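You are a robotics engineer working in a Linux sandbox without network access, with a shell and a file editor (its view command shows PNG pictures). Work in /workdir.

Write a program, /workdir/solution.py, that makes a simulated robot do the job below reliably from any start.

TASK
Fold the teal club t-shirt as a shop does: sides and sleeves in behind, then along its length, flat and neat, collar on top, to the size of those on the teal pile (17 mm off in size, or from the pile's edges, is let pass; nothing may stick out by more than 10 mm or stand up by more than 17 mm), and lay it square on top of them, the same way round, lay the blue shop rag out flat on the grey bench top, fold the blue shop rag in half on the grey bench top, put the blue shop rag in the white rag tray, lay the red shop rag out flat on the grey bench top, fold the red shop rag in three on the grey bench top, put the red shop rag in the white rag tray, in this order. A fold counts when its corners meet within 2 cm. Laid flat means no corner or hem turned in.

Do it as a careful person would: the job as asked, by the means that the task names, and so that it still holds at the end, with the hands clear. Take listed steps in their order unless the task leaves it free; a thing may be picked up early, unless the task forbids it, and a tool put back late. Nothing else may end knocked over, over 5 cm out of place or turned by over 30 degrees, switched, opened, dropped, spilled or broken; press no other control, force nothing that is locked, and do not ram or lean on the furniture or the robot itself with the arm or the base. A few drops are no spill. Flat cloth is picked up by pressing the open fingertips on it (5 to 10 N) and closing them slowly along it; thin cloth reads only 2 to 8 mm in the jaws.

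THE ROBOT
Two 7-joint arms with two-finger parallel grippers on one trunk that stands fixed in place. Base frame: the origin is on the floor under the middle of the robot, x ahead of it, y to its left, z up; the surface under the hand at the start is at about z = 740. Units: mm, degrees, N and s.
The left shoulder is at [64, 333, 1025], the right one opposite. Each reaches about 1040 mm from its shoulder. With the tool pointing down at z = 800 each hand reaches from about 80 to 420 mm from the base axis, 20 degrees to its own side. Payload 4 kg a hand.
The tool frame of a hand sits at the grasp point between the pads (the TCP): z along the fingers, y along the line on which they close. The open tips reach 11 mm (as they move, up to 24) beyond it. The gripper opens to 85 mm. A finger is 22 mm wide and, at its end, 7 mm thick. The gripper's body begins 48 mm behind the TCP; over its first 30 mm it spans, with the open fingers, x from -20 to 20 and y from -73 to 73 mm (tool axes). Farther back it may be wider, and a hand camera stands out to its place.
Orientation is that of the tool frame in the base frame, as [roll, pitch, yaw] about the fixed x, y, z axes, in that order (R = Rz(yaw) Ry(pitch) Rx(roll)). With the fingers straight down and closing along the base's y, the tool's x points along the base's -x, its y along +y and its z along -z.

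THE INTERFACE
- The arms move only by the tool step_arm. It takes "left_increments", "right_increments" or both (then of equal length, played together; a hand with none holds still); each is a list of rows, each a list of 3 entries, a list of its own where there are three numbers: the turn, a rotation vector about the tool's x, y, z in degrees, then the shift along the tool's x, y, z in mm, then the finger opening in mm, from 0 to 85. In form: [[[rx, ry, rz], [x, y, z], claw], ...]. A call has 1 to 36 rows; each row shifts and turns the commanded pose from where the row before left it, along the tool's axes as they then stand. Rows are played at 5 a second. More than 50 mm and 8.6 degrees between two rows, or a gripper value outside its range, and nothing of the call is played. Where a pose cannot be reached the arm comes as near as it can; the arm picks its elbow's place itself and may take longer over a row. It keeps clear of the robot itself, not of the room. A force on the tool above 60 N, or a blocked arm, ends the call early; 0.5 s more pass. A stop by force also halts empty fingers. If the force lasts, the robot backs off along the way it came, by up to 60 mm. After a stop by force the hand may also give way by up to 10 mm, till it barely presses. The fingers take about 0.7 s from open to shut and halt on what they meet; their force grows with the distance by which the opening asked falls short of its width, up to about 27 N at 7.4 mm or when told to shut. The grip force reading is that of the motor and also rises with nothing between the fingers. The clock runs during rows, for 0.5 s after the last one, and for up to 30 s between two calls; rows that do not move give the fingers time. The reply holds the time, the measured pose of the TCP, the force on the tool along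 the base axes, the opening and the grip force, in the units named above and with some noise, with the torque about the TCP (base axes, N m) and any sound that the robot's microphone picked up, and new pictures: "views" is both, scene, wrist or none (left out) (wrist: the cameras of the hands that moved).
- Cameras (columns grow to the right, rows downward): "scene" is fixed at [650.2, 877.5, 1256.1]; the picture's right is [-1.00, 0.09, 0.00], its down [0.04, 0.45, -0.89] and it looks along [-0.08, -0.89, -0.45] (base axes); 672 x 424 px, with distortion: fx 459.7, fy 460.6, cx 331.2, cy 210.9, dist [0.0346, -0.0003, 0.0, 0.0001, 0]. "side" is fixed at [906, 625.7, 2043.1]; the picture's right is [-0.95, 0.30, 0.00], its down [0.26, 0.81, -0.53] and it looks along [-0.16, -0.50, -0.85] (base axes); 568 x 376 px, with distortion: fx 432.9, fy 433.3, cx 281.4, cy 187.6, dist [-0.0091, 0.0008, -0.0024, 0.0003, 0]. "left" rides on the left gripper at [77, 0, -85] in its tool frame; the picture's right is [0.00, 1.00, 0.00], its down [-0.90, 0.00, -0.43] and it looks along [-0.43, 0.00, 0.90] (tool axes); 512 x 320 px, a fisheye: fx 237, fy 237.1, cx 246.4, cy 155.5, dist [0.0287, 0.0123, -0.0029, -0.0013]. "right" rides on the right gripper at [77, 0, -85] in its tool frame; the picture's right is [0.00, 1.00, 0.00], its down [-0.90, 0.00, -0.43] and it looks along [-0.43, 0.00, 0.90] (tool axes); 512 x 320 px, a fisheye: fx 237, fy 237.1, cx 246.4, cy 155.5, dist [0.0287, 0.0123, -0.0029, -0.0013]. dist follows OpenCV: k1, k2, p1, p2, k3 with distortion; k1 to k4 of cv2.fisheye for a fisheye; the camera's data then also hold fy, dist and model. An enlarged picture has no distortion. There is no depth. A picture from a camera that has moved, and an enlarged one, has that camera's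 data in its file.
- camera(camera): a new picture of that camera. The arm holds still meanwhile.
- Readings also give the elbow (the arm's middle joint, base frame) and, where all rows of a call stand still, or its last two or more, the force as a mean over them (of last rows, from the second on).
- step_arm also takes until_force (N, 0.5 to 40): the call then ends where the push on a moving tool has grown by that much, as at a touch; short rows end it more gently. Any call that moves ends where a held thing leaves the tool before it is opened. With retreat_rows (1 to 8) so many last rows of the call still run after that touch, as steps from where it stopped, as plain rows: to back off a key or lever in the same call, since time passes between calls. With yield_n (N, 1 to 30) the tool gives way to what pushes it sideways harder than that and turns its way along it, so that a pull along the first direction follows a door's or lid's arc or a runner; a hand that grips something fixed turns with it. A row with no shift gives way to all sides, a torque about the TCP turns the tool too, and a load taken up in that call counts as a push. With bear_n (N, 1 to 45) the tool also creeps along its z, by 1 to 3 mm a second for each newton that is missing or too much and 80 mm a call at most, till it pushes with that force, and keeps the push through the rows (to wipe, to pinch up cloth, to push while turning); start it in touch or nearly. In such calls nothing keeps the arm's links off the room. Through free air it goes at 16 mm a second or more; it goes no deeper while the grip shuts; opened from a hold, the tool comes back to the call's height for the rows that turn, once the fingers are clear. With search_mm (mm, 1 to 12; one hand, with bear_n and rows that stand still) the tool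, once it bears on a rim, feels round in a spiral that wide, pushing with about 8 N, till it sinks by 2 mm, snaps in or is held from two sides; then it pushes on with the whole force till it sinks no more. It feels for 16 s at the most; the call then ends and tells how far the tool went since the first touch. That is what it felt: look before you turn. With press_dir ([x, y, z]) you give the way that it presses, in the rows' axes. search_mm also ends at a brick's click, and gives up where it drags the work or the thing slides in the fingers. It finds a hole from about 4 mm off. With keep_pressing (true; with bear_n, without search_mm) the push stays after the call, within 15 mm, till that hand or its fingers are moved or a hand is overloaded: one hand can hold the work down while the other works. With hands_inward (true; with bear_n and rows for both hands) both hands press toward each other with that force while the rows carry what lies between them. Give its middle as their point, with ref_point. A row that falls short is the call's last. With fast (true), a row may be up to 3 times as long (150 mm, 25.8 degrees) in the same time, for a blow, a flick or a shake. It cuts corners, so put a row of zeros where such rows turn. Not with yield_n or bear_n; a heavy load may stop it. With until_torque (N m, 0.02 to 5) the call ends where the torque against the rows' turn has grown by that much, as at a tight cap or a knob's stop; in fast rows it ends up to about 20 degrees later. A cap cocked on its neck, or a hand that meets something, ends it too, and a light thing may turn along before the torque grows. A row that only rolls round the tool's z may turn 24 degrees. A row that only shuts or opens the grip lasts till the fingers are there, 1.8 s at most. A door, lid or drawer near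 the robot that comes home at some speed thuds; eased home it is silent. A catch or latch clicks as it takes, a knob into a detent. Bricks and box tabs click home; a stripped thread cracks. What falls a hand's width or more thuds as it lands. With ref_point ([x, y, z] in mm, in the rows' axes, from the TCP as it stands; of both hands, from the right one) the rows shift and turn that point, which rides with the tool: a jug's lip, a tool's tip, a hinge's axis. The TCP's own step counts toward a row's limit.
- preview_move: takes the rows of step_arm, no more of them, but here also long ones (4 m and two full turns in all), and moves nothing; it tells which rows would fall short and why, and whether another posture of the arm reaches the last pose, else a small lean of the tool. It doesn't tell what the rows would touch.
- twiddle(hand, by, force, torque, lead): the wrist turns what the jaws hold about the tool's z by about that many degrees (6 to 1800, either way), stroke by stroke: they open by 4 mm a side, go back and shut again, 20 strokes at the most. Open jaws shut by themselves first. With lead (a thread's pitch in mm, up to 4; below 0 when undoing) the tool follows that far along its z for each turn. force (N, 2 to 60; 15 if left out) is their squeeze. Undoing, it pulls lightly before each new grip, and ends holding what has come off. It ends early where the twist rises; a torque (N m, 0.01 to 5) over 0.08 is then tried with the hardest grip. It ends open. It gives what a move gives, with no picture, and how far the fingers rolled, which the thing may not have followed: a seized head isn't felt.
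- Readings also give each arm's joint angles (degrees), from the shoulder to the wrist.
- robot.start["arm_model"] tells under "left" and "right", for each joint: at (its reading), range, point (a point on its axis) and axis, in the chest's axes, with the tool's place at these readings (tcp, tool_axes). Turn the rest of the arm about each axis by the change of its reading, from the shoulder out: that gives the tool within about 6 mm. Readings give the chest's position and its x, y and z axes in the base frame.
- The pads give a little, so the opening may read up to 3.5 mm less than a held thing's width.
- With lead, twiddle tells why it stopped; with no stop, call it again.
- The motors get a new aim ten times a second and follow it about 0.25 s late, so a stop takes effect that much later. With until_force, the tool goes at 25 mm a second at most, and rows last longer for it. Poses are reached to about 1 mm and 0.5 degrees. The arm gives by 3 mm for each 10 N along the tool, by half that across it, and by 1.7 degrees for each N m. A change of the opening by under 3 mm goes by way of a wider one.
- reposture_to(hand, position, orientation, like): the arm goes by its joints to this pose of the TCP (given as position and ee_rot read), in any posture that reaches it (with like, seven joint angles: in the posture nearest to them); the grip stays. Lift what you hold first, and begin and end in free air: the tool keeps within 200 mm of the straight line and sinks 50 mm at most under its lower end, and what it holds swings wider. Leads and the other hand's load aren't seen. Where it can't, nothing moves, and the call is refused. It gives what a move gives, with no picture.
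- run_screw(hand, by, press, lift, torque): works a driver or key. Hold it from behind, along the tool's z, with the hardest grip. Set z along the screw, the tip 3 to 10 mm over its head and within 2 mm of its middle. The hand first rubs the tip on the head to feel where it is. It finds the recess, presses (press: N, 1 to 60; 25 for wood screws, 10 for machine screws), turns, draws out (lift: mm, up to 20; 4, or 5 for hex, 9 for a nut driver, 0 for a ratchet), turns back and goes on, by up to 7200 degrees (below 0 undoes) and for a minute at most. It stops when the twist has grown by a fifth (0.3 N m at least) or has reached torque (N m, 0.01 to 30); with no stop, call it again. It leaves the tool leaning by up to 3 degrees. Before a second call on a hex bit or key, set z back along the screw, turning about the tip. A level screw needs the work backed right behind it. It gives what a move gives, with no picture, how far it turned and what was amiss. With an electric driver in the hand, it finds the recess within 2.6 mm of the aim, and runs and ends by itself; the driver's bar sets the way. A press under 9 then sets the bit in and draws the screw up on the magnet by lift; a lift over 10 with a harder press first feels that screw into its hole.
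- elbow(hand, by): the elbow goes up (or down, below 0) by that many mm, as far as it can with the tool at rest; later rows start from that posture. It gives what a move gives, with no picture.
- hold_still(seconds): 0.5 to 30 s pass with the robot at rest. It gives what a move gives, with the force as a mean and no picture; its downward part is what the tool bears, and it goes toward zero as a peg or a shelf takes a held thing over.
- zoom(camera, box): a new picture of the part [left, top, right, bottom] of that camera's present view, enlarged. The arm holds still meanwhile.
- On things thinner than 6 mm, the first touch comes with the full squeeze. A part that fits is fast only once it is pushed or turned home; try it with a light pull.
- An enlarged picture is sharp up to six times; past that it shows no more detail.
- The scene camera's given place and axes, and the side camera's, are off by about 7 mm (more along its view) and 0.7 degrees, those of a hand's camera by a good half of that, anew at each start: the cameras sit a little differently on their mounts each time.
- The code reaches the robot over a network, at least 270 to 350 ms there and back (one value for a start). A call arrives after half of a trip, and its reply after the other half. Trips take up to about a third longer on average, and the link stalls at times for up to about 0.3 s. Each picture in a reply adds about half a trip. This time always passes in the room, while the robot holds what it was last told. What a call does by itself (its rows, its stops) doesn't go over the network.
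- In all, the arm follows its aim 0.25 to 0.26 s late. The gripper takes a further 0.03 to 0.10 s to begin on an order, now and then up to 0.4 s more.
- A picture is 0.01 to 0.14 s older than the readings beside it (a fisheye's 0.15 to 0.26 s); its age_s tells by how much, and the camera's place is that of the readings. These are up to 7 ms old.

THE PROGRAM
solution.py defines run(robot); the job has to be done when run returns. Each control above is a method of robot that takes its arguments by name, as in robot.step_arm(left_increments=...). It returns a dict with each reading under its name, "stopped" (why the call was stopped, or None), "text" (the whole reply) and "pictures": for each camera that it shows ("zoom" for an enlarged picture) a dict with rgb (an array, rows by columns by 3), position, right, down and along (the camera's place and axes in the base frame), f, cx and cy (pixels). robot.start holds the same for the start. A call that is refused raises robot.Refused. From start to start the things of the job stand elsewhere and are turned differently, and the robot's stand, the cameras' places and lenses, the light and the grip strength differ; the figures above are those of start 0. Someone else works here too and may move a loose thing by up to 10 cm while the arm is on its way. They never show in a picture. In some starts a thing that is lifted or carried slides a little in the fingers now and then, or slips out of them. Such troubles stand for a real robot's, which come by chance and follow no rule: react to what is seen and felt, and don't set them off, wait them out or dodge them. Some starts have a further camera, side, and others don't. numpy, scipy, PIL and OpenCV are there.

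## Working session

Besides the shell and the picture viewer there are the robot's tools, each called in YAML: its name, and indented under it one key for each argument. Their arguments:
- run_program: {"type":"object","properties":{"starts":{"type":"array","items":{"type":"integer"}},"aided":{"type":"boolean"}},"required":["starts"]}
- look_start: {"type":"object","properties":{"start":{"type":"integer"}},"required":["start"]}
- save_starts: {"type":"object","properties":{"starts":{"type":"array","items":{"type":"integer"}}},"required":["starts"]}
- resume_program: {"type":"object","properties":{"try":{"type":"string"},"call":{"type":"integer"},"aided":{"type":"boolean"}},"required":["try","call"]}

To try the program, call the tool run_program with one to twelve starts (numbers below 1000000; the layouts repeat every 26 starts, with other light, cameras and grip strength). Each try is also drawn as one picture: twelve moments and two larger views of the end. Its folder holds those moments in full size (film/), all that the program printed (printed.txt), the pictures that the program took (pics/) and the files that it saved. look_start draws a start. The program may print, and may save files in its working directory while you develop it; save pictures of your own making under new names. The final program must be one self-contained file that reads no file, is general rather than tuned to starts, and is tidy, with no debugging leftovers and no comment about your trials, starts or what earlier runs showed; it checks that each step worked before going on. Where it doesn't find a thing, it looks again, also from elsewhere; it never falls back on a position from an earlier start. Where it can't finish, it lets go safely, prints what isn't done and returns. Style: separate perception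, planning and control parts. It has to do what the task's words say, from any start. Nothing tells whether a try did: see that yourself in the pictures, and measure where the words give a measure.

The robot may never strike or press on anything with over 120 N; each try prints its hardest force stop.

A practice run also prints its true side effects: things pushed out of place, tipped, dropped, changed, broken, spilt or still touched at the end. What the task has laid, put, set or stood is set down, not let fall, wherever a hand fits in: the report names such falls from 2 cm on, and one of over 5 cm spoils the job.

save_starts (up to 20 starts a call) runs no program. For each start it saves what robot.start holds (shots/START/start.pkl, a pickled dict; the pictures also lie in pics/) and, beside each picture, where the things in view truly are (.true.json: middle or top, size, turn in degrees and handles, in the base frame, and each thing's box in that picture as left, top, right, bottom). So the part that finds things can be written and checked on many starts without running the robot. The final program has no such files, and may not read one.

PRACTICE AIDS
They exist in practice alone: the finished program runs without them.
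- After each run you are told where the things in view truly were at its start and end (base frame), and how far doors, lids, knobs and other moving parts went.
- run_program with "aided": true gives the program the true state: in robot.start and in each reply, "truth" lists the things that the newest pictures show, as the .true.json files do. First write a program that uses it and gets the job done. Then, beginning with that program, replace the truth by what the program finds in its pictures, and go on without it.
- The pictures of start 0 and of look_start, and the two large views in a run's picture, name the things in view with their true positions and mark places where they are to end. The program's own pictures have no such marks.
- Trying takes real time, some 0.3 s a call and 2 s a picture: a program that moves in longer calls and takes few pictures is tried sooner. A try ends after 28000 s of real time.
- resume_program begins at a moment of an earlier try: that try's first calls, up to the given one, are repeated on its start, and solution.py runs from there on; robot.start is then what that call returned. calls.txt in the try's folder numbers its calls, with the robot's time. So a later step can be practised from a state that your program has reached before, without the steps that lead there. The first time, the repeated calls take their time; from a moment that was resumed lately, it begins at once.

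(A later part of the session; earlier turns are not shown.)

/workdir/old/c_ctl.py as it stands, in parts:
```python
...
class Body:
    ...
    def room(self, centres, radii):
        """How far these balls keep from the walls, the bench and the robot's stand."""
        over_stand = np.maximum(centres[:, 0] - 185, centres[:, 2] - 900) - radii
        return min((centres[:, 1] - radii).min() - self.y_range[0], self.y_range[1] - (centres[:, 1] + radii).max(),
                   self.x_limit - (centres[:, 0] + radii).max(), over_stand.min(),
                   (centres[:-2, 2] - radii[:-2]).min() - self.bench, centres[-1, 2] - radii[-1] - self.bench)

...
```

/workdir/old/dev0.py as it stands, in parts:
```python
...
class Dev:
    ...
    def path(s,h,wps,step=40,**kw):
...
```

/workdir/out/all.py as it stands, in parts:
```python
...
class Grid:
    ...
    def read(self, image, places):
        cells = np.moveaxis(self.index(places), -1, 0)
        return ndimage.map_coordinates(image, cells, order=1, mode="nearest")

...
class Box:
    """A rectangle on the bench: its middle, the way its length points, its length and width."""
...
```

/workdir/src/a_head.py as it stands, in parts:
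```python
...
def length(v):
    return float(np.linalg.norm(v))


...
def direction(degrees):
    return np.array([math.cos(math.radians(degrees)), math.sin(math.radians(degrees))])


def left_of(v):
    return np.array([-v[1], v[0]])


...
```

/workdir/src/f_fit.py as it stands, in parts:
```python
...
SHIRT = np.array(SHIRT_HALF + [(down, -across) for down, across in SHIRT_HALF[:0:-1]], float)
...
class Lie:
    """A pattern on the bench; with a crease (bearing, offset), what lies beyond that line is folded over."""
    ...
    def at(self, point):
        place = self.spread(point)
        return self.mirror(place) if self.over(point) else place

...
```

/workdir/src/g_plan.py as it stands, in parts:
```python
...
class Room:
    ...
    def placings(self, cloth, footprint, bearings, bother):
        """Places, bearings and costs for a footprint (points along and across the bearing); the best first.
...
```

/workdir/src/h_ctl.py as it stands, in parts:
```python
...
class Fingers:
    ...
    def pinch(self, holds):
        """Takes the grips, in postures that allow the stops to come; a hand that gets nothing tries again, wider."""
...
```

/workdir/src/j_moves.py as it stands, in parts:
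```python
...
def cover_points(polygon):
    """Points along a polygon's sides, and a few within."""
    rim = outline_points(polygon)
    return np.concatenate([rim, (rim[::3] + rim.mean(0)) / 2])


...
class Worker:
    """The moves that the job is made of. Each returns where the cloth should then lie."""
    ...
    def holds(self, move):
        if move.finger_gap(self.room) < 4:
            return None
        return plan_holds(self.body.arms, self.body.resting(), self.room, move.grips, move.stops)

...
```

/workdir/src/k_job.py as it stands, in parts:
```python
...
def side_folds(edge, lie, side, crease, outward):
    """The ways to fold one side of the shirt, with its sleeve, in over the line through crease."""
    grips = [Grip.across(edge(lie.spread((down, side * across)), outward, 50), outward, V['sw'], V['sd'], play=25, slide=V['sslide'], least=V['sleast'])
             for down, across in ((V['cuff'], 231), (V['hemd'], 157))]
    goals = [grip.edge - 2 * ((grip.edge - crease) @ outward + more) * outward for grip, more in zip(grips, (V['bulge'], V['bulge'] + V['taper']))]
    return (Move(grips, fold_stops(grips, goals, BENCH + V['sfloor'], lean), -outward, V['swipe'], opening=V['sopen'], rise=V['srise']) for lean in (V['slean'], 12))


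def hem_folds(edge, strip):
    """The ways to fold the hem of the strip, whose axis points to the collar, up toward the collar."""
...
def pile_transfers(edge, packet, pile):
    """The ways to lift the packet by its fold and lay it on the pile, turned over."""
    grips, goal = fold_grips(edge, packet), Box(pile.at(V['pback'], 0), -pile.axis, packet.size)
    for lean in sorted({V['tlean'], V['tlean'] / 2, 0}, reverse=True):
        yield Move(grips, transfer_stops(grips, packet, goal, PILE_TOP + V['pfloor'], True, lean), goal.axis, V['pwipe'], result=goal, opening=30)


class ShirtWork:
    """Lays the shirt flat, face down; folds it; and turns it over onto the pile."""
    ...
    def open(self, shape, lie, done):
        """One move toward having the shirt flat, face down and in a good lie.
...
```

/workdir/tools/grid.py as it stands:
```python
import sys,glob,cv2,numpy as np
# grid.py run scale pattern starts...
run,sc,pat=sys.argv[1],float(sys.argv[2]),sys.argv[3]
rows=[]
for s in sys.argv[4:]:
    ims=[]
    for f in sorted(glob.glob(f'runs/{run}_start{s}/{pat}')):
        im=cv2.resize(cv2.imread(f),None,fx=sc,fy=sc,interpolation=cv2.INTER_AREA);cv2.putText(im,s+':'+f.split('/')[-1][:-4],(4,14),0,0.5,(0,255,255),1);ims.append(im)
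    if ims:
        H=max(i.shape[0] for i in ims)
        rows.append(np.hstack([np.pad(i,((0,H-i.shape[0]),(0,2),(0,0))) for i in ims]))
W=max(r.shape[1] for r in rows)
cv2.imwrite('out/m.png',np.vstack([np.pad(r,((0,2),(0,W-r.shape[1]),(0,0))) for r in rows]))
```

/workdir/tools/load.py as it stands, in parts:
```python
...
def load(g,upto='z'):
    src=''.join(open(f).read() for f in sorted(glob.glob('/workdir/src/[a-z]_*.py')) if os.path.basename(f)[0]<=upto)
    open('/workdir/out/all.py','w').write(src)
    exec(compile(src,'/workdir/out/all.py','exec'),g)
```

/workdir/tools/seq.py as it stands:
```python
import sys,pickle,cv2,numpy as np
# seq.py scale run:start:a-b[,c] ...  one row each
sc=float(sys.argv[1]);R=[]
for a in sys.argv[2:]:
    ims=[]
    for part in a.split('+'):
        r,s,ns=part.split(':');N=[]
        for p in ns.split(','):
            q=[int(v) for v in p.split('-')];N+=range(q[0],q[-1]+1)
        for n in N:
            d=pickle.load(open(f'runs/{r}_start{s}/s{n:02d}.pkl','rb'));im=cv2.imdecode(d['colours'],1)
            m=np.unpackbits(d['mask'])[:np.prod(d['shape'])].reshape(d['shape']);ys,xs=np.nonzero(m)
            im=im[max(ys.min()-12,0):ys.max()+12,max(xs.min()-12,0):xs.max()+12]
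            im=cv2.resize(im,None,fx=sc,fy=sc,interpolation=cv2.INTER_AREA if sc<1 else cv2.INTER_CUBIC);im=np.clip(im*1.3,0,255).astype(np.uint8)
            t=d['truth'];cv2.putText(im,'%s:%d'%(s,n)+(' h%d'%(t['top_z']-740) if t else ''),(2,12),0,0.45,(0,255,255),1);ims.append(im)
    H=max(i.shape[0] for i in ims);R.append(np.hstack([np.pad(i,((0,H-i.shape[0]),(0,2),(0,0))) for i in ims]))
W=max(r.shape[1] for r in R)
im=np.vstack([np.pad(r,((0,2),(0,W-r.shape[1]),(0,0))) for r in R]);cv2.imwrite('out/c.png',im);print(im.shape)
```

```bash
cd /workdir && cat tools/load.py tools/mock.py | head -150; sed -n 1,60p src/f_fit.py
```

```text
import glob,pickle,sys,os
import numpy as np
np.set_printoptions(precision=1,suppress=True,linewidth=170)
def load(g,upto='z'):
    src=''.join(open(f).read() for f in sorted(glob.glob('/workdir/src/[a-z]_*.py')) if os.path.basename(f)[0]<=upto)
    open('/workdir/out/all.py','w').write(src)
    exec(compile(src,'/workdir/out/all.py','exec'),g)
"""Kinematic mock with origami cloth: python3 tools/mock.py start (runs solution.py in out/mock_START)"""
import sys,os,pickle,inspect,time,numpy as np,cv2
from scipy.spatial.transform import Rotation as Ro
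S=int(sys.argv[1]);src=open('/workdir/solution.py').read()
os.makedirs(f'/workdir/out/mock_{S}',exist_ok=True);os.chdir(f'/workdir/out/mock_{S}');os.system('rm -f *')
G={};exec(compile(src,'/workdir/solution.py','exec'),G);globals().update({k:v for k,v in G.items() if k not in('S','src','run','os','D')})
T=pickle.load(open('/workdir/out/layouts.pkl','rb'))[S];off=T['grey bench top_top']['top'][1]+10
PILES={0:(369,433,-77),1:(505,532,-82),3:(452,399,-98),5:(407,396,-95),7:(379,468,-62),8:(465,477,-90),9:(390,484,-85),11:(406,486,-119),14:(421,488,-90),15:(498,536,-94),16:(464,480,-77),19:(406,483,-107)}
rng=np.random.default_rng(S);p=PILES.get(S,(rng.uniform(370,500),390+off+rng.uniform(0,45),rng.uniform(-119,-62)))
pile=Box(p[:2],direction(p[2]+90),(217,179));t=T['white rag tray'];tray=Box(t['centre'][:2],direction(t['yaw']),(330,200))
COL=dict(teal=(70,110,113),blue=(72,90,135),red=(180,78,75))
class Cloth:
    def __init__(s,c):
        P=SHIRT if c=='teal' else RAG;g=Grid.around(P,3,1.5);s.m=g.points(g.fill(P));s.c=c;s.z=742
        s.p=np.array(T[NAMES[c]]['centre'][:2])+rotated(s.m-s.m.mean(0),40+S*0)*0.42;s.up=np.ones(len(s.m),bool);s.lay=np.zeros(len(s.m))
        s.pink=(np.linalg.norm(s.m-(150,0),axis=1)<36)&(c=='teal')
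C={c:Cloth(c) for c in COL};TG=Grid((0,-900),(1200,1000),2.)
noise=cv2.GaussianBlur(rng.normal(0,1,TG.shape).astype(np.float32),(0,0),2.5)*25
def layers():
    P=TG.places();im=np.dstack([120+noise]*3);im[(P[...,1]<-630+off)|(P[...,1]>610+off)|(P[...,0]>1020)]=(170,150,140);im[P[...,0]<200]=40
    out=[(740,im,None)];im2=np.zeros_like(im);m2=TG.fill(tray.outline());im2[m2]=(180,168,163);out.append((768,im2,m2))
    im3=np.zeros_like(im);m3=TG.fill(pile.outline());im3[m3]=COL['teal'];im3[np.linalg.norm(P-pile.at(-43,0),axis=-1)<33]=(220,150,168);out.append((780,im3,m3))
    for c in C.values():
        im=np.zeros(TG.shape+(3,),np.float32);m=np.zeros(TG.shape,bool);o=np.argsort(c.lay,kind='stable');i=np.clip(np.round(TG.index(c.p[o])).astype(int),0,np.array(TG.shape)-1)
        im[i[:,0],i[:,1]]=np.where((c.pink&c.up)[o,None],(220,150,168),COL[c.c]);m[i[:,0],i[:,1]]=1
        h=ndimage.binary_closing(m,iterations=2)&~m;im[h]=COL[c.c];out.append((c.z,im,m|h))
    return out
class Robot:
    class Refused(Exception): pass
    def __init__(s):
        s.start=pickle.load(open(f'/workdir/shots/{S}/start.pkl','rb'));s.arm={h:Arm(s.start['arm_model'][h],np.array(s.start['chest position'])) for h in HANDS}
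        s.q={h:np.array(s.start[h+'_joint angles'],float) for h in HANDS};s.w=dict.fromkeys(HANDS,85.);s.t=0;s.held={};s.tex=None
        s.pic=s.start['pictures']['left']
    def fk(s,h): return s.arm[h].forward(s.q[h])[:2]
    def tip(s,h): p,A=s.fk(h);return p+A[:,2]*24
    def reply(s,**k):
        r=dict(t=round(s.t,1),stopped=None,text='',pictures={})
        for h in HANDS:
            p,A=s.fk(h);r.update({h+'_position':p.round(1).tolist(),h+'_ee_rot':Ro.from_matrix(A).as_euler('xyz',True).tolist(),h+'_joint angles':s.q[h].tolist(),h+'_force':[0,0,0],h+'_width':3. if h in s.held else s.w[h],h+'_gripper_force':0})
        r.update(k);return r
    def step_arm(s,left_increments=None,right_increments=None,bear_n=None,until_force=None,**k):
        R={h:r for h,r in zip(HANDS,(left_increments,right_increments)) if r};n=len(next(iter(R.values())));assert n<=36
        cmd={h:list(s.fk(h)) for h in R};s.t+=1.0+(2 if bear_n else 0)
        for i in range(n):
            s.t+=0.2
            for h in R:
                rv,sh,w=R[h][i];assert length(rv)<=8.6*(3 if k.get('fast') else 1) and length(sh)<=50*(3 if k.get('fast') else 1) and 0<=w<=85,(rv,sh,w)
                cmd[h][0]=cmd[h][0]+cmd[h][1]@sh;cmd[h][1]=cmd[h][1]@Ro.from_rotvec(rv,degrees=True).as_matrix()
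                pose=s.arm[h].pose_of(cmd[h][0],Ro.from_matrix(cmd[h][1]).as_euler('xyz',True),s.q[h]);q=s.arm[h].solve(s.q[h],pose,20)
                if q is None: print('SHORT',h,pose);return s.reply()
                s.q[h]=q
                if w<1 and s.w[h]>=1 and bear_n:
                    tp=s.tip(h)[:2];c=min(C.values(),key=lambda c:np.linalg.norm(c.p-tp,axis=1).min());d=np.linalg.norm(c.p-tp,axis=1)
                    if d.min()<12: j=(d-0.01*c.lay).argmin();s.held[h]=dict(c=c,j=j,p0=tp,path=[])
                if h in s.held: s.held[h]['path'].append(s.tip(h))
                s.w[h]=w
            if s.held and all(s.w[h]>5 for h in s.held): s.drop()
            if until_force and len(s.held)==2:
                a,b=s.held.values()
                if length(s.tip('left')-s.tip('right'))>length(a['c'].m[a['j']]-b['c'].m[b['j']])+8: return s.reply(stopped='force')
        return s.reply()
    def drop(s):
        F={f.function:f.frame.f_locals for f in inspect.stack()};H=list(s.held.values());c=H[0]['c'];q=np.array([h['path'][-1][:2] for h in H]);s.held={};s.tex=None
        name=F['move']['name'] if 'move' in F else '';M=F['let_go']['move'] if 'let_go' in F else None;L=M and dict(outward=M.ways[0],grips=M.grips,result=M.result)
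        if M is None: F={}
        def over(pt,n):
            d=(c.p-pt)@n;k=d<0;c.p[k]-=2*d[k,None]*n;c.up[k]^=True;c.lay[k]=2*c.lay.max()+1-c.lay[k]
        if name.startswith('fold') and c.c!='teal':
            o=L['outward'];r=np.mean([g.spot for g in L['grips']],0)
            if c.c=='blue': over(r,-o);c.p+=q.mean(0)+20*o-r
            else: over(r,o);over(r+91*o,o)
        elif name.startswith('fold'):
            e=np.mean([g.edge for g in L['grips']],0);g=q.mean(0)+L['outward']*L['grips'][0].spare;over((e+g)/2,unit(g-e))
        elif name.startswith(('put','turn')):
            pk=F['put_away'].get('packet') or F['put_away']['box'];pk=Box(pk.centre,pk.axis*(-1 if c.c=='red' else 1),pk.size);fl=c.c=='teal' and name[0]=='p';l=pk.local(c.p)*(1,-1 if fl else 1);c.p=L['result'].centre+rotated(l,heading(L['result'].axis));c.z=750 if name[0]=='t' else 790 if c.c=='teal' else 770+len(c.c)*-0.1
            if fl: c.up^=True;c.lay=c.lay.max()-c.lay
        elif 'draw_out' in F:
            c.z=742;a=heading(L['outward']);v=c.m-c.m[H[0]['j']];r=np.linalg.norm(v,axis=1);ph=np.radians(wrap(np.degrees(np.arctan2(v[:,1],v[:,0]))-heading(v.mean(0))));ph=ph*0.4 if c.c=='teal' else np.arcsin(np.sin(ph/0.33*np.pi/2))*0.33/(np.pi/2)
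            c.p=q[0]+rotated(np.c_[-r*np.cos(ph),-r*np.sin(ph)],a)
        elif 'lay_out' in F and len(H)==2:
            a=direction(F['lay_out']['bearing']);m0,m1=c.m[H[0]['j']],c.m[H[1]['j']];e=unit(m1-m0);E=unit(q[1]-q[0]);u=(c.m-(m0+m1)/2)@e;v=(c.m-m0)@left_of(e)
            small=min((v>0).mean(),(v<0).mean())<0.16;sg=np.sign(v.mean())*np.ones(len(v)) if small else np.where(v>0,1,-1)
            c.p=q.mean(0)+u[:,None]*E-(v*sg)[:,None]*a;c.up=(left_of(E)@(-a)*sg>0)^(len(sys.argv)>2);c.lay=(sg>0)*1.
        else: c.p=c.p+(q-np.array([h['p0'] for h in H])).mean(0)*0.3
    def reposture_to(s,hand,position,orientation,like): s.q[hand]=np.array(like);s.t+=3;return s.reply()
    def elbow(s,hand,by): print('ELBOW');return s.reply()
    def shoot(s,h,pic):
        p,A=s.fk(h);ax=CAMERA_AXES@A.T;pic=dict(pic,position=p+A@CAMERA_ON_TOOL,right=ax[0],down=ax[1],along=ax[2]);H,W=pic['rgb'].shape[:2]
        x,y=np.meshgrid((np.arange(W)-pic['cx'])/pic['f'],(np.arange(H)-pic['cy'])/pic['f']);r=np.hypot(x,y)+1e-9
        if pic.get('model')=='fisheye': th=np.linspace(0,1.4,200);th=np.interp(r,th*np.polyval([*pic['dist'][::-1],1],th**2),th)
        else: th=np.arctan(r)
        ray=np.dstack([x/r*np.sin(th),y/r*np.sin(th),np.cos(th)])@ax;s.tex=s.tex or layers()
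        for z,im,m in s.tex:
            i=TG.index(pic['position'][:2]+ray[...,:2]*((z-pic['position'][2])/np.minimum(ray[...,2:],-1e-3)))[...,::-1].astype(np.float32)
            if m is None: out=cv2.remap(im,i,None,1,borderMode=1)
            else: a=cv2.remap(m.astype(np.float32),i,None,1)[...,None];out=out*(1-a)+cv2.remap(im,i,None,1)
        pic['rgb']=out.clip(0,255).astype(np.uint8);return pic
    def camera(s,camera): s.t+=.5;return dict(text='',stopped=None,pictures={camera:s.shoot(camera,s.pic)})
    def zoom(s,camera,box):
        k=512/max(box[2]-box[0],box[3]-box[1])*0.8;s.t+=.5
        return dict(text='',stopped=None,pictures={'zoom':s.shoot(camera,dict(rgb=np.zeros((512,512,3)),f=237*k,cx=256-k*((box[0]+box[2])/2-246),cy=256-k*((box[1]+box[3])/2-155)))})
t0=time.time();r=Robot();G['run'](r);print('start',S,'sim %.0f s, real %.0f s'%(r.t,time.time()-t0))


# ======================================================================================
# Perception: how a cloth lies
# ======================================================================================
# A pattern is a cloth's outline when it lies flat. The shirt's points are (down from
# the collar, across from the middle); a rag's are measured from its middle.

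SHIRT_HALF = [(14, 0), (11, 28), (0, 51), (9, 60), (45, 138), (110, 249), (189, 194), (163, 153), (178, 158), (431, 157)]
SHIRT = np.array(SHIRT_HALF + [(down, -across) for down, across in SHIRT_HALF[:0:-1]], float)
SHIRT_LENGTH = SHIRT[:, 0].max()
RAG_SIDE = 272.0
RAG = RAG_SIDE / 2 * np.array([(1, 1), (1, -1), (-1, -1), (-1, 1)], float)


def rotated(points, degrees):
    axis = direction(degrees)
    return np.asarray(points, float) @ np.array([axis, left_of(axis)])


class Lie:
    """A pattern on the bench; with a crease (bearing, offset), what lies beyond that line is folded over."""

    def __init__(self, pattern, x, y, angle, *crease):
        self.pattern, self.origin, self.angle = pattern, np.array([x, y], float), angle
        self.normal, self.offset = (direction(crease[0]), crease[1]) if crease else (np.zeros(2), 1e4)
        self.creased = bool(crease)
        self.score = 0.0

    def spread(self, points):
        return self.origin + rotated(points, self.angle)

    def beyond(self, places):
        return (places - self.origin) @ self.normal - self.offset

    def mirror(self, places):
        return places - 2 * self.beyond(places)[..., None] * self.normal

    def over(self, point):
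        return self.beyond(self.spread(point)) > 0

    def at(self, point):
        place = self.spread(point)
        return self.mirror(place) if self.over(point) else place

    def way(self, point, vector):
        """The direction on the bench that a direction of the pattern takes at a point."""
        return unit(self.at(np.add(point, unit(vector))) - self.at(point))

    def clearance(self, point):
        """How far a point keeps from the other layer."""
        if not self.creased:
            return 1e3
        twin = self.mirror(self.spread(point))
        return -cv2.pointPolygonTest(self.spread(self.pattern).astype(np.float32), tuple(twin), True)

    def shadow(self, grid):
        outline = self.spread(self.pattern)
        if not self.creased:
            return grid.fill(outline)
```

```bash
cd /workdir && cat > tools/t_lies.py <<'E'
import sys,pickle;sys.path.insert(0,'tools');from load import load;load(globals(),'y')
exec(open('src/z_dev.py').read().split('NAMES=')[0]);hook=lambda *a:None
S=int(sys.argv[1]);T=pickle.load(open('out/layouts.pkl','rb'))[S];off=T['grey bench top_top']['top'][1]+10
PILES={0:(369,433,-77),1:(505,532,-82),2:(370,485,-102),3:(452,399,-98),5:(407,396,-95),7:(379,468,-62),8:(465,477,-90),9:(390,484,-85),11:(406,486,-119),14:(421,488,-90),15:(498,536,-94),16:(464,480,-77),19:(406,483,-107)}
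class R: start=pickle.load(open(f'shots/{S}/start.pkl','rb'))
W=Worker(R());p=PILES[S];t=T['white rag tray'];room=W.room;room.pile=Box(p[:2],direction(p[2]+90),(217,179));room.tray=Box(t['centre'][:2],direction(t['yaw']),(330,200));room.left,room.right=600+off,-600+off
class Blob:
    def __init__(s,c,r): s.c,s.r=np.array(c),r
    def inside(s,p): return s.r-np.linalg.norm(p-s.c,axis=-1)
room.cloths=dict(red=Blob((600,-440+off),110),blue=Blob((800,520+off),100));J=ShirtWork(W)
def desc(moves,play=0):
    for k,m in enumerate(moves):
        for g in m.grips: g.play=play
        h=W.holds(m)
        if h: return '%3.0f/%d '%(h[0].cost,k)+' '.join('%s t%2.0f l%2.0f'%(x.hand[0],length(x.pinch[4:]),length(x.lean)) for x in h)
    return '-'*25
foot=cover_points((SHIRT-(5,0))*(1,1.06))
for b in eval(sys.argv[2]):
    def bother(places,bearing): return 0.3*np.linalg.norm(places+direction(bearing)*215-eval(sys.argv[3]),axis=1)
    for o,a,c in itertools.islice(room.placings('teal',foot,[b],bother),2):
        lie=Lie(SHIRT,*o,a);down=direction(a);t0=time.time()
        print(a,o,'crowd %3.0f'%(c-bother(o[None],a)[0]),*[desc(side_folds(as_planned,lie,s,lie.at((0,s*92)),s*left_of(down)))+' |' for s in(1,-1)],desc(hem_folds(as_planned,Box(lie.at((215,0)),-down,(431,185)))),'|',desc(pile_transfers(as_planned,Box(lie.at((112,0)),down,(225,185)),room.pile)),'%.1fs'%(time.time()-t0),flush=True)
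E
(python3 tools/t_lies.py 15 'list(range(-105,106,15))+[165,180,195]' '(500,60)' > out/l15.txt 2>&1 &  python3 tools/t_lies.py 0 'list(range(-105,106,15))+[165,180,195]' '(500,20)' > out/l0.txt 2>&1; wait); cat out/l15.txt; echo; cat out/l0.txt
```

```text
-105 [560. 320.] crowd   0  12/0 l t 0 l 0 r t 0 l 0 |   0/0 l t 0 l 0 r t 0 l 0 |  49/0 l t 0 l 0 r t30 l32 | ------------------------- 10.0s
-105 [620. 300.] crowd   0 ------------------------- |   0/0 l t 0 l 0 r t 0 l 0 | ------------------------- | ------------------------- 9.5s
-90 [500. 340.] crowd   0  15/0 l t 0 l 0 r t 0 l 0 |   0/0 l t 0 l 0 r t 0 l 0 |  46/0 r t 0 l16 l t15 l 0 |  90/0 l t15 l16 r t15 l16 3.4s
-90 [560. 340.] crowd   0 ------------------------- |   0/0 l t 0 l 0 r t 0 l 0 |  56/0 r t30 l32 l t 0 l 0 |  92/0 l t15 l 0 r t15 l32 2.5s
-75 [520. 320.] crowd   0 ------------------------- |   0/0 l t 0 l 0 r t 0 l 0 |  72/0 r t45 l16 l t15 l16 |  66/0 l t 0 l32 r t30 l 0 1.3s
-75 [540. 260.] crowd   0 ------------------------- |   0/0 l t 0 l 0 r t 0 l 0 | 108/0 l t45 l48 r t 0 l48 |  70/0 l t 0 l 0 r t30 l32 1.5s
-60 [440. 280.] crowd   0 ------------------------- |   1/0 l t 0 l 0 r t 0 l 0 |  66/0 r t45 l 0 l t15 l32 |  64/0 l t 0 l 0 r t30 l32 0.9s
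-60 [480. 240.] crowd   0 ------------------------- |   3/0 l t 0 l 0 r t 0 l 0 | ------------------------- |  68/0 l t 0 l 0 r t30 l32 3.6s
-45 [360. 240.] crowd   0 ------------------------- |   3/0 l t 0 l 0 r t 0 l 0 |  61/0 r t45 l 0 l t15 l32 |  63/0 l t 0 l 0 r t30 l32 0.9s
-45 [420. 220.] crowd   0 ------------------------- |   7/0 l t 0 l 0 r t 0 l 0 | ------------------------- |  65/0 l t 0 l 0 r t30 l32 0.5s
-30 [320. 200.] crowd   0 ------------------------- |   7/0 l t 0 l 0 r t 0 l 0 |  41/0 r t 0 l 0 l t 0 l 0 |  63/0 l t 0 l 0 r t30 l32 0.8s
-30 [380. 200.] crowd   0 ------------------------- |  12/0 l t 0 l 0 r t 0 l 0 | ------------------------- |  54/0 l t 0 l 0 r t 0 l 0 0.4s
-15 [300. 200.] crowd  15 ------------------------- |  14/0 l t 0 l 0 r t 0 l 0 |  49/0 r t15 l 0 l t 0 l 0 |  51/0 l t 0 l 0 r t 0 l 0 0.7s
-15 [240. 200.] crowd  12 ------------------------- |   9/0 l t 0 l 0 r t 0 l 0 |  34/1 r t 0 l 0 l t 0 l 0 |  54/0 l t 0 l 0 r t 0 l 0 2.0s
0 [380. 120.] crowd   0 ------------------------- |  81/0 r t15 l 0 l t30 l32 | ------------------------- |  56/0 l t 0 l 0 r t 0 l 0 2.8s
0 [260. 180.] crowd   0 ------------------------- |  48/0 l t15 l 0 r t 0 l16 |  57/0 r t15 l32 l t15 l 0 |  55/0 l t 0 l 0 r t 0 l 0 1.4s
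15 [360.  60.] crowd   0  68/0 r t15 l 0 l t15 l 0 |  47/0 r t 0 l 0 l t30 l16 | ------------------------- |  62/0 l t 0 l 0 r t 0 l 0 1.0s
15 [320. 100.] crowd   0  65/0 r t15 l 0 l t15 l 0 |  35/0 r t 0 l16 l t15 l 0 | ------------------------- |  61/0 l t 0 l 0 r t 0 l 0 0.8s
30 [360.   0.] crowd   0  13/0 r t 0 l 0 l t 0 l 0 |  33/0 r t 0 l 0 l t30 l 0 | ------------------------- |  68/0 l t 0 l 0 r t 0 l 0 0.5s
30 [320.  40.] crowd   0  11/0 r t 0 l 0 l t 0 l 0 |  21/0 r t 0 l 0 l t15 l 0 | ------------------------- |  67/0 l t 0 l 0 r t 0 l 0 0.5s
45 [380. -40.] crowd   0   2/0 r t 0 l 0 l t 0 l 0 |  26/0 r t 0 l 0 l t15 l 0 | ------------------------- |  72/0 l t 0 l 0 r t 0 l 0 0.5s
45 [440. -80.] crowd   0   7/0 r t 0 l 0 l t 0 l 0 | ------------------------- | ------------------------- |  72/0 l t 0 l 0 r t 0 l 0 0.4s
60 [420. -80.] crowd   0   0/0 r t 0 l 0 l t 0 l 0 |  20/0 r t 0 l 0 l t 0 l 0 | ------------------------- |  91/0 l t15 l 0 r t15 l32 0.6s
60 [ 480. -100.] crowd   0   3/0 r t 0 l 0 l t 0 l 0 | ------------------------- | ------------------------- |  91/0 l t30 l 0 r t 0 l32 0.5s
75 [460. -80.] crowd   0   1/0 r t 0 l 0 l t 0 l 0 |  28/0 r t15 l 0 l t 0 l 0 | ------------------------- |  91/0 l t30 l16 r t 0 l16 0.6s
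75 [ 520. -120.] crowd   0   3/0 r t 0 l 0 l t 0 l 0 |  38/0 r t15 l 0 l t 0 l 0 | ------------------------- |  91/0 l t30 l16 r t 0 l16 0.6s
90 [ 520. -100.] crowd   0   2/0 r t 0 l 0 l t 0 l 0 |  36/0 r t30 l 0 l t 0 l 0 |  50/0 l t 0 l 0 r t15 l16 |  91/0 l t30 l16 r t 0 l16 0.7s
90 [ 580. -120.] crowd   0   6/0 r t 0 l 0 l t 0 l 0 | ------------------------- |  93/0 l t 0 l 0 r t30 l16 |  91/0 l t30 l32 r t 0 l 0 1.4s
105 [560. -80.] crowd   0   4/0 r t 0 l 0 l t 0 l 0 | ------------------------- |  48/0 l t 0 l 0 r t30 l32 | 132/0 l t30 l32 r t 0 l16 3.0s
105 [620. -80.] crowd   0   8/0 r t 0 l 0 l t 0 l 0 | ------------------------- |  56/0 l t 0 l 0 r t30 l32 | 155/0 l t45 l32 r t15 l32 3.0s
165 [700.  20.] crowd   0   7/0 r t 0 l 0 l t 0 l 0 | ------------------------- |  42/0 l t15 l 0 r t15 l32 | ------------------------- 6.4s
165 [760.  20.] crowd   0  11/0 r t 0 l 0 l t 0 l 0 | ------------------------- |  36/0 l t 0 l 0 r t 0 l 0 | ------------------------- 5.7s
180 [720.  80.] crowd   0  22/0 r t 0 l 0 l t 0 l 0 |  17/0 l t 0 l 0 r t 0 l 0 |  31/0 l t 0 l 0 r t 0 l 0 | ------------------------- 9.1s
180 [660.  80.] crowd   0  18/0 r t 0 l 0 l t 0 l 0 |  15/0 l t 0 l 0 r t 0 l 0 | ------------------------- | ------------------------- 6.5s
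195 [700. 180.] crowd  12  11/0 l t 0 l 0 r t 0 l 0 |   0/0 l t 0 l 0 r t 0 l 0 |  33/0 l t 0 l 0 r t 0 l 0 | ------------------------- 9.8s
195 [760. 180.] crowd  12  30/0 l t15 l 0 r t15 l 0 |   5/0 l t 0 l 0 r t 0 l 0 |  39/0 l t 0 l 0 r t 0 l 0 | ------------------------- 6.1s

-105 [560. 220.] crowd   0 ------------------------- |   0/0 l t 0 l 0 r t 0 l 0 |  45/0 l t 0 l 0 r t30 l32 | ------------------------- 10.4s
-105 [520. 260.] crowd   0  10/0 l t 0 l 0 r t 0 l 0 |   0/0 l t 0 l 0 r t 0 l 0 |  42/0 l t 0 l 0 r t 0 l16 | ------------------------- 10.9s
-90 [500. 240.] crowd   0  14/0 l t 0 l 0 r t 0 l 0 |   0/0 l t 0 l 0 r t 0 l 0 |  47/0 r t15 l16 l t 0 l 0 |  80/0 l t 0 l 0 r t30 l32 2.7s
-90 [540. 200.] crowd   0  37/0 l t30 l 0 r t 0 l 0 |   0/0 l t 0 l 0 r t 0 l 0 |  53/0 l t15 l16 r t 0 l 0 |  66/0 l t 0 l 0 r t30 l48 1.4s
-75 [460. 220.] crowd   0  18/0 l t 0 l 0 r t 0 l 0 |   0/0 l t 0 l 0 r t 0 l 0 |  98/0 l t15 l48 r t 0 l 0 |  54/0 l t 0 l 0 r t30 l32 2.2s
-75 [460. 280.] crowd   0  19/0 l t 0 l 0 r t 0 l 0 |   0/0 l t 0 l 0 r t 0 l 0 |  63/0 r t45 l 0 l t15 l32 |  52/0 l t 0 l 0 r t30 l32 1.1s
-60 [400. 200.] crowd   0  17/0 l t 0 l 0 r t 0 l 0 |   0/0 l t 0 l 0 r t 0 l 0 | ------------------------- |  52/0 l t 0 l 0 r t30 l32 4.6s
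-60 [400. 260.] crowd   0 ------------------------- |   0/0 l t 0 l 0 r t 0 l 0 |  60/0 r t45 l 0 l t15 l32 |  52/0 l t 0 l 0 r t30 l32 0.8s
-45 [340. 180.] crowd   0  31/0 l t 0 l 0 r t30 l 0 |   0/0 l t 0 l 0 r t 0 l 0 | ------------------------- |  52/0 l t 0 l 0 r t30 l32 0.6s
-45 [380. 140.] crowd   0  34/0 l t 0 l 0 r t30 l 0 |   2/0 l t 0 l 0 r t 0 l 0 | ------------------------- |  54/0 l t 0 l 0 r t30 l32 0.6s
-30 [320. 120.] crowd   0  34/0 l t 0 l 0 r t30 l 0 |   4/0 l t 0 l 0 r t 0 l 0 | ------------------------- |  50/0 l t 0 l 0 r t 0 l16 0.8s
-30 [280. 160.] crowd   0  33/0 l t 0 l 0 r t30 l 0 |   2/0 l t 0 l 0 r t 0 l 0 |  35/1 r t 0 l 0 l t 0 l 0 |  52/0 l t 0 l 0 r t30 l32 2.2s
-15 [300.  80.] crowd   0  37/0 l t 0 l 0 r t30 l 0 |  10/0 l t 0 l 0 r t 0 l 0 |  50/0 r t 0 l 0 l t15 l 0 |  51/0 l t 0 l 0 r t 0 l16 0.8s
-15 [340. 120.] crowd   0 ------------------------- |  14/0 l t 0 l 0 r t 0 l 0 | ------------------------- |  48/0 l t 0 l 0 r t 0 l16 0.7s
0 [280.  40.] crowd   0  59/0 l t 0 l16 r t30 l 0 |  47/0 r t 0 l16 l t15 l 0 |  51/0 r t 0 l 0 l t 0 l16 |  53/0 l t 0 l 0 r t 0 l16 1.6s
0 [340.  40.] crowd   0  78/0 l t15 l16 r t45 l 0 |  67/0 r t 0 l16 l t30 l16 |  79/0 r t30 l 0 l t15 l48 |  52/0 l t 0 l 0 r t 0 l16 1.4s
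15 [300. -20.] crowd   0  13/0 r t 0 l 0 l t 0 l 0 |  34/0 r t 0 l 0 l t30 l 0 | ------------------------- |  59/0 l t 0 l 0 r t 0 l16 0.8s
15 [340. -60.] crowd   0  24/0 r t 0 l16 l t 0 l 0 |  54/0 r t15 l 0 l t45 l 0 | ------------------------- |  59/0 l t 0 l 0 r t 0 l16 0.8s
30 [320. -80.] crowd   0   3/0 r t 0 l 0 l t 0 l 0 |  33/0 r t 0 l 0 l t30 l 0 | ------------------------- |  64/0 l t 0 l 0 r t 0 l16 0.9s
30 [ 360. -120.] crowd   0   8/0 r t 0 l 0 l t 0 l 0 |  53/0 r t15 l 0 l t45 l 0 | ------------------------- |  63/0 l t 0 l 0 r t 0 l16 0.8s
45 [ 340. -140.] crowd   0   0/0 r t 0 l 0 l t 0 l 0 |  22/0 r t 0 l 0 l t15 l 0 | ------------------------- |  71/0 l t 0 l 0 r t30 l32 0.7s
45 [ 380. -100.] crowd   0   1/0 r t 0 l 0 l t 0 l 0 |  33/0 r t 0 l 0 l t30 l 0 | ------------------------- |  71/0 l t 0 l 0 r t30 l32 0.7s
60 [ 400. -160.] crowd   0   0/0 r t 0 l 0 l t 0 l 0 |  16/0 r t 0 l 0 l t 0 l 0 | ------------------------- |  71/0 l t 0 l 0 r t30 l32 0.6s
60 [ 440. -200.] crowd   0   0/0 r t 0 l 0 l t 0 l 0 | ------------------------- | ------------------------- |  71/0 l t 0 l 0 r t30 l32 0.5s
75 [ 460. -180.] crowd   0   0/0 r t 0 l 0 l t 0 l 0 |  18/0 r t 0 l 0 l t 0 l 0 |  70/0 l t 0 l 0 r t15 l48 |  71/0 l t15 l16 r t15 l16 1.1s
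75 [ 460. -240.] crowd   0   0/0 r t 0 l 0 l t 0 l 0 |  18/0 r t 0 l 0 l t 0 l 0 | 109/0 l t 0 l48 r t30 l32 |  71/0 l t 0 l16 r t30 l16 2.2s
90 [ 500. -200.] crowd   0   0/0 r t 0 l 0 l t 0 l 0 |  15/0 r t 0 l 0 l t 0 l 0 |  48/0 l t 0 l 0 r t15 l16 |  87/0 l t15 l16 r t15 l48 1.6s
90 [ 540. -160.] crowd   0   1/0 r t 0 l 0 l t 0 l 0 |  38/0 r t30 l 0 l t 0 l 0 |  53/0 l t 0 l 0 r t15 l16 |  79/0 l t30 l16 r t 0 l32 1.0s
105 [ 560. -180.] crowd   0   0/0 r t 0 l 0 l t 0 l 0 | ------------------------- |  45/0 l t 0 l 0 r t30 l32 | ------------------------- 12.5s
105 [ 520. -220.] crowd   0   0/0 r t 0 l 0 l t 0 l 0 |  12/0 r t 0 l 0 l t 0 l 0 |  40/0 l t 0 l 0 r t30 l32 | ------------------------- 11.1s
165 [700. -40.] crowd   0   4/0 r t 0 l 0 l t 0 l 0 | ------------------------- |  44/0 l t15 l 0 r t15 l32 | ------------------------- 10.9s
165 [740.   0.] crowd   0   9/0 r t 0 l 0 l t 0 l 0 | ------------------------- |  48/0 l t 0 l 0 r t30 l32 | ------------------------- 10.7s
180 [720.  20.] crowd   0  19/0 r t 0 l 0 l t 0 l 0 |  17/0 l t 0 l 0 r t 0 l 0 |  31/0 l t 0 l 0 r t 0 l 0 | ------------------------- 9.6s
180 [680. -20.] crowd   0  14/0 r t 0 l 0 l t 0 l 0 |  16/0 l t 0 l 0 r t 0 l 0 |  26/0 l t 0 l 0 r t 0 l 0 | ------------------------- 9.8s
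195 [700.  80.] crowd   0  24/0 l t15 l 0 r t 0 l 0 |   2/0 l t 0 l 0 r t 0 l 0 |  29/0 l t 0 l 0 r t 0 l 0 | ------------------------- 7.4s
195 [740.  40.] crowd   0 ------------------------- |   7/0 l t 0 l 0 r t 0 l 0 |  34/0 l t 0 l 0 r t 0 l 0 | ------------------------- 6.6s
```

```bash
cd /workdir && python3 tools/grid.py 023 0.36 'o1[2-9].jpg' 7 0 >/dev/null; cp out/m.png out/m1.png; python3 tools/seq.py 0.42 023:7:12-19 023:7:20-25+023:0:14-15 023:0:16-22 023:14:3-9 023:14:10-16 023:19:18-24; grep -E "^(LIES|FIT|KIND|SPAN)" runs/023_start14/log.txt | cut -c1-150 | paste -sd' ' | sed 's/FIT/\nFIT/g'
```

```text
(1204, 1619, 3)
LIES inf:480,320,-45 inf:460,60,45 inf:560,340,-60 inf:560,-20,60 inf:420,260,-30 inf:660,300,-75 inf:560,40,60 inf:620,-20,75 inf:640,380,-75 inf:660 
FIT flat 0.432 creased 0.602 False KIND draw 
FIT flat 0.465 creased 0.689 True KIND ends SPAN 461.1715783357891 468.0901577782832 
FIT flat 0.712 creased 0.970 True KIND hem SPAN 294.0 290.4040433734187 
FIT flat 0.892 creased 0.946 True KIND shoulders KIND shoulders SPAN 310.0 330.4054121212885 
FIT flat 0.837 creased 0.921 False KIND hem KIND hem KIND third SPAN 384.3156664944036 392.42183184360425 
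FIT flat 0.900 creased 0.923 False KIND shoulders KIND hem KIND shoulders SPAN 310.0 309.9410605811625 
FIT flat 0.944 creased 0.968 False KIND hem KIND hem KIND shoulders KIND shoulders KIND third SPAN 387.3122489422006 391.7629413512287 
FIT flat 0.924 creased 0.945 False KIND shoulders KIND hem KIND shoulders SPAN 310.0 320.81445700761054 
FIT flat 0.946 creased 0.960 False KIND hem KIND hem KIND shoulders KIND shoulders KIND third SPAN 401.76420495829285 402.5436975503697 
FIT flat 0.920 creased 0.933 False KIND shoulders KIND hem KIND shoulders SPAN 310.0 323.3955481948103 
FIT flat 0.967 creased 0.969 False KIND hem KIND hem KIND shoulders KIND shoulders KIND third SPAN 432.1460163529086 435.84715118402573 
FIT flat 0.900 creased 0.934 False KIND shoulders KIND hem KIND shoulders KIND hem SPAN 294.0 310.83375714153954 
FIT flat 0.928 creased 0.960 False KIND shoulders KIND shoulders KIND hem SPAN 294.0 286.98471251974553 
FIT flat 0.926 creased 0.944 False KIND shoulders SPAN 310.0 331.2753558066434
```

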